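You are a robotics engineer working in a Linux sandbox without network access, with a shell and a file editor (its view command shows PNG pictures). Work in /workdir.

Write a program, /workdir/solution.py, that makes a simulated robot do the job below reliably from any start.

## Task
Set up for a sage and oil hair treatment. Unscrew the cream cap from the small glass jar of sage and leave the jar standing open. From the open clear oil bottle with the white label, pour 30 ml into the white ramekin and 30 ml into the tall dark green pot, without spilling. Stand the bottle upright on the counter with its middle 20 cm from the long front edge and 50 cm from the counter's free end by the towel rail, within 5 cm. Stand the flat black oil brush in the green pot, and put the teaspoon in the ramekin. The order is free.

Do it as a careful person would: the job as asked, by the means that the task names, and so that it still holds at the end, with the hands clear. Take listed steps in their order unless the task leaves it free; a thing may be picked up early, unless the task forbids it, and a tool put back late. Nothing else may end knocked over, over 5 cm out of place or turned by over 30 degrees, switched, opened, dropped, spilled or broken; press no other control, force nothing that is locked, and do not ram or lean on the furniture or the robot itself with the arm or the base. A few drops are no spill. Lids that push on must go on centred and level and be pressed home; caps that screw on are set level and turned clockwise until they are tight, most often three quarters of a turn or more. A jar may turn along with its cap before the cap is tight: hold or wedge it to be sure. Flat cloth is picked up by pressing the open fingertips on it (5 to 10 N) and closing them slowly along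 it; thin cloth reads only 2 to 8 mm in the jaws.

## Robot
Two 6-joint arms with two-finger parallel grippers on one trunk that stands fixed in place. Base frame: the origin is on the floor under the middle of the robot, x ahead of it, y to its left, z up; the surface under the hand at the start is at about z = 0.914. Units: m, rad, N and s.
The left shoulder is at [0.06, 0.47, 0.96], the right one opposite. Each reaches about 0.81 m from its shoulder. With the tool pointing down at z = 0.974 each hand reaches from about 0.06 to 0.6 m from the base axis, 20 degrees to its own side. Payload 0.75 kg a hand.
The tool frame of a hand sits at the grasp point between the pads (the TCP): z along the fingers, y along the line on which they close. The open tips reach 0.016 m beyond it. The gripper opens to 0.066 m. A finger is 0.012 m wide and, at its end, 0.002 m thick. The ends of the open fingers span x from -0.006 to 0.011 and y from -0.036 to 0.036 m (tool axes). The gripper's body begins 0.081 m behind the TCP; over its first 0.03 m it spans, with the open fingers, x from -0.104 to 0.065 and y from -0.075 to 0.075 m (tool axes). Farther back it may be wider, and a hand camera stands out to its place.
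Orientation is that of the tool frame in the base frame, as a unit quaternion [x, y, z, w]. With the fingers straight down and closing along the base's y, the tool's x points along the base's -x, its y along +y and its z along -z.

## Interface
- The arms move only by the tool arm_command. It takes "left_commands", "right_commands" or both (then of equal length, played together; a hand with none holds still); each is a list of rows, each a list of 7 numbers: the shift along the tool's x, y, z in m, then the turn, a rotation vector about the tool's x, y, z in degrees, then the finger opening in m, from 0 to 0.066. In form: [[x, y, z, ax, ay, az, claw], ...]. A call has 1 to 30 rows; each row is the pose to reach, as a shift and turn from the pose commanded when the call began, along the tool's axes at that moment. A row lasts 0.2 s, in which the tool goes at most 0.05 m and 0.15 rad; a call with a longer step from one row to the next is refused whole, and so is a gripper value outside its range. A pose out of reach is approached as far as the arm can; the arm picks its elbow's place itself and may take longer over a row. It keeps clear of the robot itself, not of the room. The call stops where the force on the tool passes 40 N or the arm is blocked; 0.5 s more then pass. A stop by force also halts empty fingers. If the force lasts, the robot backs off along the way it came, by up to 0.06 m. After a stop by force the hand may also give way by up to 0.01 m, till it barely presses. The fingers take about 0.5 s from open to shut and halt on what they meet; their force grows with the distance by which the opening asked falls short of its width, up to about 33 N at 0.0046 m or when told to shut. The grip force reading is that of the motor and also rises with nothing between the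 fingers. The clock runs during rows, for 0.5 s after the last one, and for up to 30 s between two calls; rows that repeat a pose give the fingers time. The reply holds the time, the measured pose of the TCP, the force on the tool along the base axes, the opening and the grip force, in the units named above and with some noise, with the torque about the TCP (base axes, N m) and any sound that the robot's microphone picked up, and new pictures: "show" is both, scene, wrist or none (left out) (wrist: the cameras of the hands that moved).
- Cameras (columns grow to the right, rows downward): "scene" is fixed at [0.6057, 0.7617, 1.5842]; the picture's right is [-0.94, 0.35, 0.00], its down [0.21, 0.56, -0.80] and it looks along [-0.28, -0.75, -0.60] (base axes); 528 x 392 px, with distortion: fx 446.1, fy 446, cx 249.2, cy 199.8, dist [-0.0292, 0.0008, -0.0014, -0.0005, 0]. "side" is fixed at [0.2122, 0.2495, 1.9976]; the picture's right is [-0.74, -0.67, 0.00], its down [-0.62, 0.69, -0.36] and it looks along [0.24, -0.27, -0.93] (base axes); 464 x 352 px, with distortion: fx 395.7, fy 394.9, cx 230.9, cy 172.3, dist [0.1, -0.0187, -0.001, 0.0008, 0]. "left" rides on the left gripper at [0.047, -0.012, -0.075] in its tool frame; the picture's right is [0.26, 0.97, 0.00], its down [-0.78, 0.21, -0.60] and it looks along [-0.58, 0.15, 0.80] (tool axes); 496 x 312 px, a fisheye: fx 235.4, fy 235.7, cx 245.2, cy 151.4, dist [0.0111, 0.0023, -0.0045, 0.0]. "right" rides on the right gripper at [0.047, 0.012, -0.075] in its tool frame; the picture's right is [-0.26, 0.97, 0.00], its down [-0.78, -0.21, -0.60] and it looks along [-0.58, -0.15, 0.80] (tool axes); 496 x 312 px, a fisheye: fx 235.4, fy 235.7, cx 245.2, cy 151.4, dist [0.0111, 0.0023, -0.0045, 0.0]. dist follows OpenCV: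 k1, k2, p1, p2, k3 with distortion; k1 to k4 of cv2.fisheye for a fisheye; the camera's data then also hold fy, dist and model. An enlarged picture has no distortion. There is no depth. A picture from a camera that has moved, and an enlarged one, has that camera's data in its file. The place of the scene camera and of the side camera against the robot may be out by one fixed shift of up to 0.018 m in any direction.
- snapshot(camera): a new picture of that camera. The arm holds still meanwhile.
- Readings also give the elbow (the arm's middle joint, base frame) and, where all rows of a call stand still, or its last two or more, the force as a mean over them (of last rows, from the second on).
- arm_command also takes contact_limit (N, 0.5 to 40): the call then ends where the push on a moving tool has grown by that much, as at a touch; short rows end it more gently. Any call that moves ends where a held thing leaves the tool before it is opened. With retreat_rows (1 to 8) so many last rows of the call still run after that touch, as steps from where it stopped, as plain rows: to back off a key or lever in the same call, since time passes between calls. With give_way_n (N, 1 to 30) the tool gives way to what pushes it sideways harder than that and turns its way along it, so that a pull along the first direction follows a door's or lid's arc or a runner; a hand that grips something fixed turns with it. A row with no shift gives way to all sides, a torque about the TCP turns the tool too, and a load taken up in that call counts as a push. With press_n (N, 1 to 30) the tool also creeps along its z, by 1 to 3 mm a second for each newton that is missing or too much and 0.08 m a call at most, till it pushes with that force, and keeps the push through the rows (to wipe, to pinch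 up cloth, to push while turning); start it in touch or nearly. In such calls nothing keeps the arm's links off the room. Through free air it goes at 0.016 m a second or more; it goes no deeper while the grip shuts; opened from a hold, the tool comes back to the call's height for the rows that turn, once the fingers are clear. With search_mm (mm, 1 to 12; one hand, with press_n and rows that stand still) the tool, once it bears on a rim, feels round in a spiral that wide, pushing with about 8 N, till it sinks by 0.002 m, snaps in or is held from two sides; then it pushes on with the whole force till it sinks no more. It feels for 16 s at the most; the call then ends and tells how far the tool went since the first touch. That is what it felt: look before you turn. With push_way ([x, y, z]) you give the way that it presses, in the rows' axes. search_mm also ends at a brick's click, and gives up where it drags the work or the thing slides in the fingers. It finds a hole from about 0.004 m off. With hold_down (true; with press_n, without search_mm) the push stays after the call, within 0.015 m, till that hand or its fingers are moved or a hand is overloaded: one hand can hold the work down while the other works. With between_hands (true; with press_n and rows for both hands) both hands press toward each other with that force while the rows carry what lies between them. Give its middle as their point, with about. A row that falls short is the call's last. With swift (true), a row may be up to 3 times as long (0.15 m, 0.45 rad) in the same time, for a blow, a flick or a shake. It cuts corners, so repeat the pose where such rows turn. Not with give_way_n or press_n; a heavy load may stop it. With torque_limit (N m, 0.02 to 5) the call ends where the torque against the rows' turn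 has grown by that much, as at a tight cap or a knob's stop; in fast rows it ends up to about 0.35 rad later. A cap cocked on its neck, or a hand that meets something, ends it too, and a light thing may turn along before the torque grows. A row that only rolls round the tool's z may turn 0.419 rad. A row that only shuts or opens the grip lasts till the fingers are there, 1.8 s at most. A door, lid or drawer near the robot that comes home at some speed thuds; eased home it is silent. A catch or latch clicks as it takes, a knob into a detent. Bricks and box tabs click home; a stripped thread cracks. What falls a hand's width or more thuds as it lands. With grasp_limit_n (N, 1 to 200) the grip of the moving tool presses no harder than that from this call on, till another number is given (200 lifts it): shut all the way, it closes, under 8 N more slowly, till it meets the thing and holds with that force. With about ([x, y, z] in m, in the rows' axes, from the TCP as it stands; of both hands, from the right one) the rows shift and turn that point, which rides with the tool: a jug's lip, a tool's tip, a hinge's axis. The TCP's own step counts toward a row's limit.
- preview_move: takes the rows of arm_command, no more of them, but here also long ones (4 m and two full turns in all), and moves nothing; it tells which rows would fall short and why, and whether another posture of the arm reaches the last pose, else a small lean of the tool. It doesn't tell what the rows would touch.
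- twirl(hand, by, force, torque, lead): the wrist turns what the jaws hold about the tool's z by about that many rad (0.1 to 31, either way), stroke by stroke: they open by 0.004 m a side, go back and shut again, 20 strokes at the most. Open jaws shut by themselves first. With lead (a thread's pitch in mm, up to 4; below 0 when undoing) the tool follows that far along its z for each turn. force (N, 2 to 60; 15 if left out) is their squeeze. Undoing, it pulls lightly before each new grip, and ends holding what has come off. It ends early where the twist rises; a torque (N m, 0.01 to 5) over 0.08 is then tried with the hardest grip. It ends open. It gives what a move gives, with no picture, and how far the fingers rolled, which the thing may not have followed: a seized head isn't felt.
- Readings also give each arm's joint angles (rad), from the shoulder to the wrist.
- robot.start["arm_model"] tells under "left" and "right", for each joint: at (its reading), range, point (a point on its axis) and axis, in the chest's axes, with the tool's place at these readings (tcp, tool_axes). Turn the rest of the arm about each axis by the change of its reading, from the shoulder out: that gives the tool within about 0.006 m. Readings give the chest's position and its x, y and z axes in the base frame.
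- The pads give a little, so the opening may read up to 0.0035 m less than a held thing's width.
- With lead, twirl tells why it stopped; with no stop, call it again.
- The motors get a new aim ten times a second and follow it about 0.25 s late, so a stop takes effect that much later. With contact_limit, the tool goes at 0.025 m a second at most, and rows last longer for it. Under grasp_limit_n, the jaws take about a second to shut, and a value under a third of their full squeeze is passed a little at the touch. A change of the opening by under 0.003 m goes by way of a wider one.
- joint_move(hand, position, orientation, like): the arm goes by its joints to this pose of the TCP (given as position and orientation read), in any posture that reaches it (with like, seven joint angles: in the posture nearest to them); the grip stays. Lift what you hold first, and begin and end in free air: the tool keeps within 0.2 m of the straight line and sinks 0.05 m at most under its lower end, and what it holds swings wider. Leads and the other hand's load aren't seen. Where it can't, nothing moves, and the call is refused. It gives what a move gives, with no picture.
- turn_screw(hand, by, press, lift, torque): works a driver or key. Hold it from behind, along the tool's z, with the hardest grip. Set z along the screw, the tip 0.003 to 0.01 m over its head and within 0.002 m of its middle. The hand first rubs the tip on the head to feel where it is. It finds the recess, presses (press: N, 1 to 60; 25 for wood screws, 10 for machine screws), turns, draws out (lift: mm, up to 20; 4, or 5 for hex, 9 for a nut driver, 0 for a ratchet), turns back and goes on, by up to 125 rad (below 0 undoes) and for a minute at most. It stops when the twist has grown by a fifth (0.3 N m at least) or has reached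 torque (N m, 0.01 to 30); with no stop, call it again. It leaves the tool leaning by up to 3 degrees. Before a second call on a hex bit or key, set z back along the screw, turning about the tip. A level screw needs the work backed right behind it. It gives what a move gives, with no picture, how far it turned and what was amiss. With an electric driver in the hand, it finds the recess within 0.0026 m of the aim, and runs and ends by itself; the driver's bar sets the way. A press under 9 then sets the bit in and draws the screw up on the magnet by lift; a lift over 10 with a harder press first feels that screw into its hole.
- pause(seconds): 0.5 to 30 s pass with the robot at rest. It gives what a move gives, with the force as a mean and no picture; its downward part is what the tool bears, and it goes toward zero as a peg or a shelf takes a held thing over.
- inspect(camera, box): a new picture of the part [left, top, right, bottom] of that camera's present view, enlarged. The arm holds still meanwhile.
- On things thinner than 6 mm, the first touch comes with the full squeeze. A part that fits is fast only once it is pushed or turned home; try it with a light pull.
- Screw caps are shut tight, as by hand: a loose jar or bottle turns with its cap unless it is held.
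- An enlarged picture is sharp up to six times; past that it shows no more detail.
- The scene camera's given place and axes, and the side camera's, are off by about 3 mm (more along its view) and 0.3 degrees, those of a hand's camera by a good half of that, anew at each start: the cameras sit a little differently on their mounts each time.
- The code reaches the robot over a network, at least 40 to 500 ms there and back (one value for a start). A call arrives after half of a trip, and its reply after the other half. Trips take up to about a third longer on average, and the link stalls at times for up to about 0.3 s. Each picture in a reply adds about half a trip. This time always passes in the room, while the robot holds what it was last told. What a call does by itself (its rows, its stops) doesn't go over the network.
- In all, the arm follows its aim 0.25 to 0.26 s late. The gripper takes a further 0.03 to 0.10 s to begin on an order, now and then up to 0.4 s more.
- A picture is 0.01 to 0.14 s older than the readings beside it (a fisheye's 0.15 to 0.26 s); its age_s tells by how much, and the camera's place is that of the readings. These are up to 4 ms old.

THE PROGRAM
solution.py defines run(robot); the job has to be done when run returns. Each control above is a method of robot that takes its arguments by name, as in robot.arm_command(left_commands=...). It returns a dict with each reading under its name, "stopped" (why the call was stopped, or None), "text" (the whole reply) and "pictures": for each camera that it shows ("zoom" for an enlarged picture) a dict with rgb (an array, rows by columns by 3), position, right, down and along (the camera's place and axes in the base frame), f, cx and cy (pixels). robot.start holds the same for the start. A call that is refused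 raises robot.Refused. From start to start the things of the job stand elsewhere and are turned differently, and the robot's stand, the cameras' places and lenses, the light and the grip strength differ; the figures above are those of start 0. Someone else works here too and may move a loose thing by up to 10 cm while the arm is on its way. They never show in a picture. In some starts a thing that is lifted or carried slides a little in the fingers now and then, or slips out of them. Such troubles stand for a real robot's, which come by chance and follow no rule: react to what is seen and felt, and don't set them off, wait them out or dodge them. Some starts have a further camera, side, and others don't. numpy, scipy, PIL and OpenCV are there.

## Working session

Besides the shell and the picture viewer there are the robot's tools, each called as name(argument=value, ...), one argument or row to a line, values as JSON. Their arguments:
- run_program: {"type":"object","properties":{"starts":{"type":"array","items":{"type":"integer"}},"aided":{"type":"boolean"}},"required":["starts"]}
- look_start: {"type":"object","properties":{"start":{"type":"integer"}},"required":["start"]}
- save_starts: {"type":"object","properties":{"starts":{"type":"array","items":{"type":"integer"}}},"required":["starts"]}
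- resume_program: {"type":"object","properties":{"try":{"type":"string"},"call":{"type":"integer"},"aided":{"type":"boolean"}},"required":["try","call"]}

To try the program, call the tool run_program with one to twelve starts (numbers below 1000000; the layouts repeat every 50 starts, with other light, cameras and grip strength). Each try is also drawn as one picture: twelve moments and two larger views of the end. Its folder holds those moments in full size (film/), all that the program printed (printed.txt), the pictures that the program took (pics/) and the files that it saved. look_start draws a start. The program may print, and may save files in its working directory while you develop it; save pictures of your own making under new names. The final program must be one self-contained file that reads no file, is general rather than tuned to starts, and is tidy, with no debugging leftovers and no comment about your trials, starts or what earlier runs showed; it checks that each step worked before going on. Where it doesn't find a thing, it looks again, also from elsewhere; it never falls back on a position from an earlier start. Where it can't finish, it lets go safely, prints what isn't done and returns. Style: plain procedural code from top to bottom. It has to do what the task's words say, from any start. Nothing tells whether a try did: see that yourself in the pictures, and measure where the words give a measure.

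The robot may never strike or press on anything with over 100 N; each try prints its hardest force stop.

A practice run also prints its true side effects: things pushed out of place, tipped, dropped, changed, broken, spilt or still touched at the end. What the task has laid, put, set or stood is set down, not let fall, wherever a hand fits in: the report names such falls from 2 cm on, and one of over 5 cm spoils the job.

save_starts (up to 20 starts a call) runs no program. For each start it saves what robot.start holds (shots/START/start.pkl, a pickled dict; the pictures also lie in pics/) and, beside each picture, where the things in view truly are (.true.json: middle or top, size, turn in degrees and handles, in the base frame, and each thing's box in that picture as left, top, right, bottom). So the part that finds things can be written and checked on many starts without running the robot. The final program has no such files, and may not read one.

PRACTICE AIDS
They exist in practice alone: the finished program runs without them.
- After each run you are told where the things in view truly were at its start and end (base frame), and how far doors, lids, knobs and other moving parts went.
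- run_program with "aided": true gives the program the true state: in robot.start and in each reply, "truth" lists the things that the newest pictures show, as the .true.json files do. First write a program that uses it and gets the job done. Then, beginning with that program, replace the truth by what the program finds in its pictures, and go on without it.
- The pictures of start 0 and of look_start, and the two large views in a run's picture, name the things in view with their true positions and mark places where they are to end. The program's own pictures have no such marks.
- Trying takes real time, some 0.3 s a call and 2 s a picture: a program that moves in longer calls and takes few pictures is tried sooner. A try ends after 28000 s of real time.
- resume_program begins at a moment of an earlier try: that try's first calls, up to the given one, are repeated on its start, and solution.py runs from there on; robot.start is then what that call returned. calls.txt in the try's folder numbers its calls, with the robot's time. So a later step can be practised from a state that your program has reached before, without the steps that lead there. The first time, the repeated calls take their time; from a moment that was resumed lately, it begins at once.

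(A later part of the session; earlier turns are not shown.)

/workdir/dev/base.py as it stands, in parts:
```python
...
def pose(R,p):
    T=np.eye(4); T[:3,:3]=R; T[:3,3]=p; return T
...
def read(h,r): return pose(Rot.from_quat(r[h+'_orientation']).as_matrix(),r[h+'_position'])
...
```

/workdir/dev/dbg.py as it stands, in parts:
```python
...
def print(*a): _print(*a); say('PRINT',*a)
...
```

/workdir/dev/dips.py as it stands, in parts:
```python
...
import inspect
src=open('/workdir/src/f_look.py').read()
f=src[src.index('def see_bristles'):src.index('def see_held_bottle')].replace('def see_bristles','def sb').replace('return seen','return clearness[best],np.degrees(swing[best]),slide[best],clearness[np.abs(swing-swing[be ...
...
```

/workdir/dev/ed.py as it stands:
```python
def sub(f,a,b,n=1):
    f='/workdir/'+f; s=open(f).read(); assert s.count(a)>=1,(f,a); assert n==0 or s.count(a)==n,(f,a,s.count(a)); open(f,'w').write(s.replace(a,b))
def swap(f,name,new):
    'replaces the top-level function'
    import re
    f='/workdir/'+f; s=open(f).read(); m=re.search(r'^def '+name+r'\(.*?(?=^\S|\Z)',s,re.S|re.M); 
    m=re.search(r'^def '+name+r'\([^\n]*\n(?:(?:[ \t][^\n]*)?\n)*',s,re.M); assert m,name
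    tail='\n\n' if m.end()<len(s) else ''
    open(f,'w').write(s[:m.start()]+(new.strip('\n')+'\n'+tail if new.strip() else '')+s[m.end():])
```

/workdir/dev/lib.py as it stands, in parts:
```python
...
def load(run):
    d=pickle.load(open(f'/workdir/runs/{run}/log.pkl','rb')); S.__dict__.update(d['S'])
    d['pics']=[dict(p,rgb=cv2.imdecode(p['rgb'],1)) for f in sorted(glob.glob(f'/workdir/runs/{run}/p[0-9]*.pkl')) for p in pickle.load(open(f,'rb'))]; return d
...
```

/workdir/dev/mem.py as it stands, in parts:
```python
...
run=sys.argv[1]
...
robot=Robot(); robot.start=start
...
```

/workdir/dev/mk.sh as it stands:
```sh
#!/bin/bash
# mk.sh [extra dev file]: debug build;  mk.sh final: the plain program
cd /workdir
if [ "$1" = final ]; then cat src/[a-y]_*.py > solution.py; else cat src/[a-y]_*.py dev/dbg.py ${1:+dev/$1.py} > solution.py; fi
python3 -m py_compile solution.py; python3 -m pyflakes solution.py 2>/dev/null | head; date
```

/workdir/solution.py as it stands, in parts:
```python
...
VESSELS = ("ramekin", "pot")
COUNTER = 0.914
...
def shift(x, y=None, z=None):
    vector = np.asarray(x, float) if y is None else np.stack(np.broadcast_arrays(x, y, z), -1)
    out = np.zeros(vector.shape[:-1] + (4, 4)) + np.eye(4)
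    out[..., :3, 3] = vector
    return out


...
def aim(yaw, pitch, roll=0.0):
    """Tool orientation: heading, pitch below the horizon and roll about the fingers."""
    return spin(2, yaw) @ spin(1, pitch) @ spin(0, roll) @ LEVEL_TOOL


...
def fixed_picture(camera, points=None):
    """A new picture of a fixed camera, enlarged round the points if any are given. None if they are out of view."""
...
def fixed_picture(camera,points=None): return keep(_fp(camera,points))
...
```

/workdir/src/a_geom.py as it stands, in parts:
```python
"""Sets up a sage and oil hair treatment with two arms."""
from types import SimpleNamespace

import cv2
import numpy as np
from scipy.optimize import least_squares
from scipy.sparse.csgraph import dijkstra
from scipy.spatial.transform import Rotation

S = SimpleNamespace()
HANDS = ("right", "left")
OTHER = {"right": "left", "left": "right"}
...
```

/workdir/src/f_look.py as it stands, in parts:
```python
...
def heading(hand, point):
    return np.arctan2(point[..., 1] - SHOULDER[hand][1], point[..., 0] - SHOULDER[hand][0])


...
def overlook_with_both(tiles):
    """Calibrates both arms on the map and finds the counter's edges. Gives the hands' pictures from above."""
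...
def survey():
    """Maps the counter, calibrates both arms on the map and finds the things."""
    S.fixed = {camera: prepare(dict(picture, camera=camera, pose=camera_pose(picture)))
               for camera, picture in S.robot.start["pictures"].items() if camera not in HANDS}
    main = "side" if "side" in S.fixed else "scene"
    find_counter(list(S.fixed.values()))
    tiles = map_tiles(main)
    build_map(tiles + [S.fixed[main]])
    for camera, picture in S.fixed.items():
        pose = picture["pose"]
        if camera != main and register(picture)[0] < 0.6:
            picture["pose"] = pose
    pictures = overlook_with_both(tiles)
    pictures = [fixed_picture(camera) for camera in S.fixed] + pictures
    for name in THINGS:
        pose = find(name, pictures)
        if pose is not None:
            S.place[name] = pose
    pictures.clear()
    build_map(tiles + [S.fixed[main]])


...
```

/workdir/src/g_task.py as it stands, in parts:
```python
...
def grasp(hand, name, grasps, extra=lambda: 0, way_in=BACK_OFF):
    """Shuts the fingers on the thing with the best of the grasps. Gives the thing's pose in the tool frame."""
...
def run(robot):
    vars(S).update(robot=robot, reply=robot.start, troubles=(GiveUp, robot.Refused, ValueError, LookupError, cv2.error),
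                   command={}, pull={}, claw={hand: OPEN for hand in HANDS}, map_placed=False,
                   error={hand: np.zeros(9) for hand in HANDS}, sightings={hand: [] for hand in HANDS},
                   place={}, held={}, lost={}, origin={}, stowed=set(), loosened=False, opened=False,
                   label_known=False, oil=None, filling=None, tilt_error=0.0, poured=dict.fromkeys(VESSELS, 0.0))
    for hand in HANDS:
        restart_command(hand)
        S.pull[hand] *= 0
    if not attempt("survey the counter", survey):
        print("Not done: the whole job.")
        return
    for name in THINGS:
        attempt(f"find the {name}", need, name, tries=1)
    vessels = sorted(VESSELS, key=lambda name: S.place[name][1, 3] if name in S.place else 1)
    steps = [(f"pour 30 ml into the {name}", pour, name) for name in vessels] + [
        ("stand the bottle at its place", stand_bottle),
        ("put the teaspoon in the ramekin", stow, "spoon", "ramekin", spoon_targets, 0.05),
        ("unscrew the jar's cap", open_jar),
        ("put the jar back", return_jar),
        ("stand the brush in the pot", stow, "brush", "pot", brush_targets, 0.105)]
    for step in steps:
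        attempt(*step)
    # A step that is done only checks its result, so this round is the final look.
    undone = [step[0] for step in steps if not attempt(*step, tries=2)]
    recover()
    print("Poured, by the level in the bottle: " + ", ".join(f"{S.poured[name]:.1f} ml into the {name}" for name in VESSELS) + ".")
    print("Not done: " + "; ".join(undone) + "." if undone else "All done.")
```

```bash
cd /workdir; python3 dev/judge.py 029 | grep -v "Poured, by" | cut -c1-170; grep -h -B3 "has been moved" runs/02[5-9]*/trace.txt | grep -E "look_at|PRINT" | cut -c1-150
```

```text
029_start538 bottle 3 tilt 0 | brush 23 z1.013 | spoon 34 z0.956 | cap z0.922 | jar 1 | F 30 | {'ramekin': 30.0, 'pot': 28.9} False
      [63 p29 t124] TIP right 18.6 84.61 0.00 SHIFTED miss 2.9 [ 53.1  32.1  86.9 -81.4  80.7 117.6]
      [74 p32 t143] TIP right 18.3 84.63 0.00 SHIFTED miss 4.51 [ 53.1  32.3  86.8 -81.5  80.7 118.2]
029_start540 bottle 0 tilt 0 | brush 23 z1.013 | spoon 35 z0.957 | cap z0.922 | jar 2 | F 34 | {'ramekin': 29.1, 'pot': 29.9} True
029_start541 bottle 5 tilt 0 | brush 23 z1.014 | spoon 35 z0.957 | cap z0.922 | jar 2 | F 36 | {'ramekin': 31.8, 'pot': 30.3} True
029_start542 bottle 2 tilt 0 | brush 23 z1.013 | spoon 36 z0.957 | cap z0.922 | jar 1 | F 36 | {'ramekin': 31.0, 'pot': 30.2} True
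029_start544 bottle 3 tilt 0 | brush 23 z1.013 | spoon 36 z0.957 | cap z0.922 | jar 3 | F 29 | {'ramekin': 29.0, 'pot': 28.8} True
      [176 p69 t267] PRINT While trying to put the teaspoon in the ramekin: the spoon has been moved.
029_start545 bottle 3 tilt 0 | brush 23 z1.013 | spoon 31 z0.955 | cap z0.922 | jar 0 | F 34 | {'ramekin': 28.9, 'pot': 29.6} True
029_start546 bottle 3 tilt 0 | brush 22 z1.013 | spoon 30 z0.955 | cap z0.922 | jar 0 | F 38 | {'ramekin': 29.2, 'pot': 29.6} True
029_start547 bottle 8 tilt 0 | brush 23 z1.013 | spoon 32 z0.956 | cap z0.922 | jar 1 | F 35 | {'ramekin': 30.0, 'pot': 31.4} True
[351 p99 t694] look_at brush left d[77.4, 8.0, 0.0] r[0.0, 0.0, 0.9] true[5, 2, 0] yaw1 tilt0/0
[351 p99 t694] PRINT While trying to stand the brush in the pot: the brush has been moved.
[527 p160 t846] look_at brush left d[57.5, 6.5, 0.0] r[0.0, 0.0, 0.8] true[4, 2, 0] yaw1 tilt0/0
[527 p160 t846] PRINT While trying to stand the brush in the pot: the brush has been moved.
[272 p76 t400] look_at spoon left d[12.4, 4.9, 0.0] r[0.0, 0.0, 0.9] true[4, -15, 0] yaw2 tilt0/0
[272 p76 t400] PRINT While trying to put the teaspoon in the ramekin: the spoon has been moved.
[187 p56 t302] look_at spoon right d[61.9, 75.3, 0.0] r[0.0, 0.0, 9.6] true[2, -7, 0] yaw-1 tilt0/13
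[187 p56 t302] PRINT While trying to put the teaspoon in the ramekin: the spoon has been moved.
[176 p69 t267] look_at spoon right d[17.1, -77.8, 0.0] r[0.0, 0.0, -2.5] true[-4, -4, 0] yaw-0 tilt0/18
[176 p69 t267] PRINT While trying to put the teaspoon in the ramekin: the spoon has been moved.
```

```bash
cd /workdir; for r in runs/02[589]*; do grep -m1 "LEVEL 0" $r/trace.txt | awk '{printf "%.1f ", ($5-0.005)*1633.1}'; done; echo; python3 - <<'E'
import json
t=json.load(open('/workdir/shots/0/pics/000_scene.true.json'))
for x in t['things']:
    if x['name'] in('coconut oil bottle','oil dish','brush pot'): print({k:v for k,v in x.items() if k!='box'})
E
```

```text
119.5 119.2 120.5 121.5 119.5 120.2 120.2 120.8 119.9 120.5 120.5 120.2 120.8 120.5 120.8 119.9 120.2 119.5 121.5 119.5 120.8 119.9 118.9 119.2 
{'name': 'coconut oil bottle', 'centre': [0.503, -0.215, 0.984], 'size': [0.048, 0.048, 0.14], 'yaw': 53.0, 'tilt': 0, 'foot_top_z': [0.914, 1.054]}
{'name': 'oil dish', 'centre': [0.494, -0.027, 0.937], 'size': [0.09, 0.088, 0.046], 'yaw': -139.0, 'tilt': 0, 'foot_top_z': [0.914, 0.96]}
{'name': 'brush pot', 'centre': [0.404, 0.085, 0.964], 'size': [0.066, 0.064, 0.1], 'yaw': -174.0, 'tilt': 0, 'foot_top_z': [0.914, 1.014]}
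```

```bash
cd /workdir; cat > /tmp/e.py <<'E'
exec(open('/workdir/dev/ed.py').read())
sub('src/a_geom.py','''"""Sets up a sage and oil hair treatment with two arms."""''','''"""Sets up a sage and oil hair treatment with two arms.

The fixed cameras map the counter's wood grain, and each hand's camera calibrates its arm on that map. The things are
found by their outlines and measured anew before every grasp. The oil is poured in small goes and measured by its level
in the bottle. The jar is held by one hand while the other unscrews it. Each step checks its result and is tried again
if it fails; run(), at the end of the file, lists the steps.

Poses are 4 x 4 matrices in the base frame, or arrays of them. Units are m, rad, s and ml.
"""''')
sub('src/a_geom.py','''S = SimpleNamespace()
''','''S = SimpleNamespace()  # all that is known of the robot and the room; run() starts it afresh
''')
sub('src/f_look.py','''    pictures = overlook_with_both(tiles)
    pictures = [fixed_picture(camera) for camera in S.fixed] + pictures
''','''    pictures = overlook_with_both(tiles) + [fixed_picture(camera) for camera in S.fixed]
''')
sub('src/f_look.py','''    pictures.clear()
''','')
sub('src/g_task.py','''    vars(S).update(robot=robot, reply=robot.start, troubles=(GiveUp, robot.Refused, ValueError, LookupError, cv2.error),
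                   command={}''','''    vars(S).update(robot=robot, reply=robot.start,
                   troubles=(GiveUp, robot.Refused, ArithmeticError, LookupError, ValueError, cv2.error),
                   command={}''')
E
python3 /tmp/e.py; for r in 029_start538 028_start500; do python3 dev/mem.py $r >/dev/null; python3 dev/mem.py $r | tail -3; done; bash dev/mk.sh final; awk 'length>130' solution.py | wc -l; grep -n "#" solution.py | grep -v -- "-----" | cut -c1-170; python3 - <<'E'
import ast,re
src=open('/workdir/solution.py').read(); t=ast.parse(src)
names=[n.name for n in t.body if isinstance(n,ast.FunctionDef)]+[x.id for n in t.body if isinstance(n,ast.Assign) for tg in n.targets for x in ast.walk(tg) if isinstance(x,ast.Name)]
print('unused:',[n for n in names if len(re.findall(r'\b'+n+r'\b',src))<2]); print('dups:',[n for n in set(names) if names.count(n)>1])
E
```

```text
Poured, by the level in the bottle: 30.0 ml into the ramekin, 28.9 ml into the pot.
All done.
calls 408 largest row difference 0 rss 296 peak 294 MB, cpu 46 s
Poured, by the level in the bottle: 30.0 ml into the ramekin, 28.6 ml into the pot.
All done.
calls 536 largest row difference 0 rss 306 peak 300 MB, cpu 80 s
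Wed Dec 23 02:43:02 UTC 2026
2
18:S = SimpleNamespace()  # all that is known of the robot and the room; run() starts it afresh
726:# Round things, as cylinders: radius, foot, top, colour of the foot, of the wall and of the top (None: no clear edge).
741:# Flat things, as stations along their length: x, half width, height, colour up to the next station.
752:# How they rest in their vessels: the x that lies on the rim, possible slopes in degrees, how far the end may slide.
1231:# Where a hand's camera overlooks the counter: x, y (outward), z, heading from straight out of the shoulder, pitch, roll.
1519:# For each thing: tool poses in its frame, and their costs.
2080:    # A step that is done only checks its result, so this round is the final look.
unused: []
dups: []
```

```bash
cd /workdir && sed -n '1350p;2083p' solution.py; grep -n "print" solution.py | head -40; sed -n 1,60p solution.py
```

```text
        poses = shift(*pose[:2, 3], COUNTER) @ aim(heading(hand, pose[:3, 3]) + turn, pitch) @ shift(0, 0, -height / np.sin(pitch))
    print("Poured, by the level in the bottle: " + ", ".join(f"{S.poured[name]:.1f} ml into the {name}" for name in VESSELS) + ".")
1155:    """The bottle's pose, turned about its axis so that the label's print lies where the picture shows it."""
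2039:                print(f"The {hand} hand cannot be drawn back: {reason}.")
2051:            print(f"While trying to {text}: {reason}.")
2067:        print("Not done: the whole job.")
2083:    print("Poured, by the level in the bottle: " + ", ".join(f"{S.poured[name]:.1f} ml into the {name}" for name in VESSELS) + ".")
2084:    print("Not done: " + "; ".join(undone) + "." if undone else "All done.")
"""Sets up a sage and oil hair treatment with two arms.

The fixed cameras map the counter's wood grain, and each hand's camera calibrates its arm on that map. The things are
found by their outlines and measured anew before every grasp. The oil is poured in small goes and measured by its level
in the bottle. The jar is held by one hand while the other unscrews it. Each step checks its result and is tried again
if it fails; run(), at the end of the file, lists the steps.

Poses are 4 x 4 matrices in the base frame, or arrays of them. Units are m, rad, s and ml.
"""
from types import SimpleNamespace

import cv2
import numpy as np
from scipy.optimize import least_squares
from scipy.sparse.csgraph import dijkstra
from scipy.spatial.transform import Rotation

S = SimpleNamespace()  # all that is known of the robot and the room; run() starts it afresh
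HANDS = ("right", "left")
OTHER = {"right": "left", "left": "right"}
VESSELS = ("ramekin", "pot")
COUNTER = 0.914
OPEN = 0.066
UP = np.array([0.0, 0.0, 1.0])


class GiveUp(Exception):
    """A step cannot be finished."""


# ---------------------------------------------------------------- geometry

def spin(axis, angle):
    """Poses that turn by the given angles about the x (0), y (1) or z (2) axis."""
    angle = np.asarray(angle, float)
    out = np.zeros(angle.shape + (4, 4))
    i, j = (axis + 1) % 3, (axis + 2) % 3
    out[..., axis, axis] = out[..., 3, 3] = 1
    out[..., i, i] = out[..., j, j] = np.cos(angle)
    out[..., j, i] = np.sin(angle)
    out[..., i, j] = -np.sin(angle)
    return out


def shift(x, y=None, z=None):
    vector = np.asarray(x, float) if y is None else np.stack(np.broadcast_arrays(x, y, z), -1)
    out = np.zeros(vector.shape[:-1] + (4, 4)) + np.eye(4)
    out[..., :3, 3] = vector
    return out


def twist(vector):
    """The pose with this shift (first three numbers) and rotation vector (last three)."""
    out = shift(vector[:3])
    out[:3, :3] = Rotation.from_rotvec(vector[3:]).as_matrix()
    return out


def untwist(pose):
    return np.r_[pose[:3, 3], Rotation.from_matrix(pose[:3, :3]).as_rotvec()]
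```

```bash
cd /workdir && sed -n 1960,2084p solution.py; cat dev/mk.sh
```

```text
            raise GiveUp("the fingers missed the cap")
        roll_to("right", LOWEST[5] + rad(7), 30)
        before = rise()
        glide("right", shift(0, 0, 0.025) @ tool_pose("right"), step=0.002, rounds=0)
        if rise() - before > 0.016 and S.reply["right_finger_gap"] > WIDTH["cap"] - 0.008:
            glide("left", hold, step=0.003, tolerance=0.003, rounds=1)
            return
    raise GiveUp("the cap does not come off")


def take_cap_off():
    """The right hand stands the jar at the front edge, the left holds it there and the right unscrews the cap."""
    def options():
        x, y = combos(S.edge + np.array([0.036, 0.046]), np.arange(-0.26, 0.12, 0.02))
        spots = np.stack([x, y, np.full(len(x), COUNTER)], -1)
        return standing_on(spots), np.repeat(rate_workplace(shift(spots)) - 60 * (x - x[0]), len(CIRCLE))

    need("jar")
    if not S.loosened and rate_workplace(S.place["jar"]) > 8:
        pick("right", "jar")
        put_down("right", options)
    grasp("left", "jar", JAR_HOLDS)
    grasp("right", "jar", CAP_GRASPS, way_in=CAP_WAY_IN)
    S.loosened = True
    unscrew()
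    S.opened = True
    S.held["right"] = ("cap", inv(CAP_GRASPS[0]) @ shift(0, 0, JAR_TOP - CAP_HEIGHT))
    S.place["open jar"] = S.place.pop("jar")
    glide("right", shift(0, 0, 0.015) @ tool_pose("right"), step=0.004, rounds=0)
    let_go("left", OPEN)
    park("left")
    set_aside("right")
    park("right")


def open_jar():
    """Takes the cap off, unless it lies on the counter or the jar is seen without it."""
    if S.opened and "cap" not in S.place:
        need("open jar")
        if refit("jar", close_ups(S.place["open jar"]), S.place["open jar"])[1] > CLEAR["jar"] + 0.2:
            S.opened, S.place["jar"] = False, S.place.pop("open jar")
    if not S.opened:
        take_cap_off()
    if "cap" in S.place:
        check_place("cap")


def return_jar():
    """Stands the open jar where it stood, turned as it was."""
    if not S.opened:
        raise GiveUp("its cap is still on")
    for _ in range(3):
        need("open jar")
        check_place("open jar")
        if "jar" not in S.origin or norm(S.place["open jar"][:3, 3] - S.origin["jar"][:3, 3]) < 0.035:
            return
        targets = near_goal(S.origin["jar"], rad([0, -10, 10]))
        pick("right", "open jar", put_costs("right", "open jar", targets))
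        put_down("right", lambda: targets)
        park("right")
    raise GiveUp("the jar does not stay at its place")


# ---------------------------------------------------------------- the job

def recover():
    """Sets down what the hands hold and draws them back."""
    for hand in HANDS[::-1]:
        for first in (True, False, False):
            try:
                if hand in S.held:
                    if first:
                        lift(hand)
                    set_aside(hand)
                elif tool_pose(hand)[2, 3] < COUNTER + 0.12:
                    let_go(hand, min(OPEN, S.reply[hand + "_finger_gap"] + 0.025))
                park(hand)
                break
            except S.troubles as reason:
                print(f"The {hand} hand cannot be drawn back: {reason}.")


def attempt(text, step, *arguments, tries=5):
    """Tries a step a few times, with a fresh look at everything if it keeps failing. Tells whether it worked."""
    for failures in range(tries):
        try:
            if failures in (2, 4) and S.place:
                look_again()
            step(*arguments)
            return True
        except S.troubles as reason:
            print(f"While trying to {text}: {reason}.")
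            recover()
    return False


def run(robot):
    vars(S).update(robot=robot, reply=robot.start,
                   troubles=(GiveUp, robot.Refused, ArithmeticError, LookupError, ValueError, cv2.error),
                   command={}, pull={}, claw={hand: OPEN for hand in HANDS}, map_placed=False,
                   error={hand: np.zeros(9) for hand in HANDS}, sightings={hand: [] for hand in HANDS},
                   place={}, held={}, lost={}, origin={}, stowed=set(), loosened=False, opened=False,
                   label_known=False, oil=None, filling=None, tilt_error=0.0, poured=dict.fromkeys(VESSELS, 0.0))
    for hand in HANDS:
        restart_command(hand)
        S.pull[hand] *= 0
    if not attempt("survey the counter", survey):
        print("Not done: the whole job.")
        return
    for name in THINGS:
        attempt(f"find the {name}", need, name, tries=1)
    vessels = sorted(VESSELS, key=lambda name: S.place[name][1, 3] if name in S.place else 1)
    steps = [(f"pour 30 ml into the {name}", pour, name) for name in vessels] + [
        ("stand the bottle at its place", stand_bottle),
        ("put the teaspoon in the ramekin", stow, "spoon", "ramekin", spoon_targets, 0.05),
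        ("unscrew the jar's cap", open_jar),
        ("put the jar back", return_jar),
        ("stand the brush in the pot", stow, "brush", "pot", brush_targets, 0.105)]
    for step in steps:
        attempt(*step)
    # A step that is done only checks its result, so this round is the final look.
    undone = [step[0] for step in steps if not attempt(*step, tries=2)]
    recover()
    print("Poured, by the level in the bottle: " + ", ".join(f"{S.poured[name]:.1f} ml into the {name}" for name in VESSELS) + ".")
    print("Not done: " + "; ".join(undone) + "." if undone else "All done.")
#!/bin/bash
# mk.sh [extra dev file]: debug build;  mk.sh final: the plain program
cd /workdir
if [ "$1" = final ]; then cat src/[a-y]_*.py > solution.py; else cat src/[a-y]_*.py dev/dbg.py ${1:+dev/$1.py} > solution.py; fi
python3 -m py_compile solution.py; python3 -m pyflakes solution.py 2>/dev/null | head; date
```

```bash
cd /workdir && sed -n 1343,1356p solution.py && python3 - <<'EOF'
exec(open('/workdir/dev/ed.py').read())
sub('src/g_task.py','''    print("Poured, by the level in the bottle: " + ", ".join(f"{S.poured[name]:.1f} ml into the {name}" for name in VESSELS) + ".")
''','''    amounts = ", ".join(f"{S.poured[name]:.1f} ml into the {name}" for name in VESSELS)
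    print(f"Poured, by the level in the bottle: {amounts}.")
''')
EOF
grep -n "poses = shift(\*pose\[:2, 3\], COUNTER) @ aim" src/*.py
```

```text
def look_down_on(pose):
    """A picture of this place from a free hand, in a list that is empty if no hand gets there."""
    turn, pitch, height = combos(rad([0, -30, 30]), rad([90, 75, 60, 45]), [0.25, 0.29])
    options = []
    for hand in set(HANDS) - set(S.held):
        poses = shift(*pose[:2, 3], COUNTER) @ aim(heading(hand, pose[:3, 3]) + turn, pitch) @ shift(0, 0, -height / np.sin(pitch))
        cost, q = rate(hand, poses[:, None], OPEN)
        cost += height / np.sin(pitch) / 0.05
        options.append((cost.min(), hand, q[cost.argmin(), 0]))
    cost, hand, q = min(options, default=(np.inf, None, None))
    if np.isinf(cost):
        return []
src/f_look.py:128:        poses = shift(*pose[:2, 3], COUNTER) @ aim(heading(hand, pose[:3, 3]) + turn, pitch) @ shift(0, 0, -height / np.sin(pitch))
```

```bash
cd /workdir && python3 - <<'EOF'
exec(open('/workdir/dev/ed.py').read())
sub('src/f_look.py','''        poses = shift(*pose[:2, 3], COUNTER) @ aim(heading(hand, pose[:3, 3]) + turn, pitch) @ shift(0, 0, -height / np.sin(pitch))
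''','''        aimed = shift(*pose[:2, 3], COUNTER) @ aim(heading(hand, pose[:3, 3]) + turn, pitch)
        poses = aimed @ shift(0, 0, -height / np.sin(pitch))
''')
EOF
bash dev/mk.sh final; awk 'length>130{print FILENAME": "FNR": "length}' solution.py; cp solution.py dev/final_030.py; md5sum solution.py; grep -n "aimed" solution.py
```

```text
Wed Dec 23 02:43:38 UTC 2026
9c7ec5e8dec43a0c1c61e946b61ae5a9  solution.py
1350:        aimed = shift(*pose[:2, 3], COUNTER) @ aim(heading(hand, pose[:3, 3]) + turn, pitch)
1351:        poses = aimed @ shift(0, 0, -height / np.sin(pitch))
```

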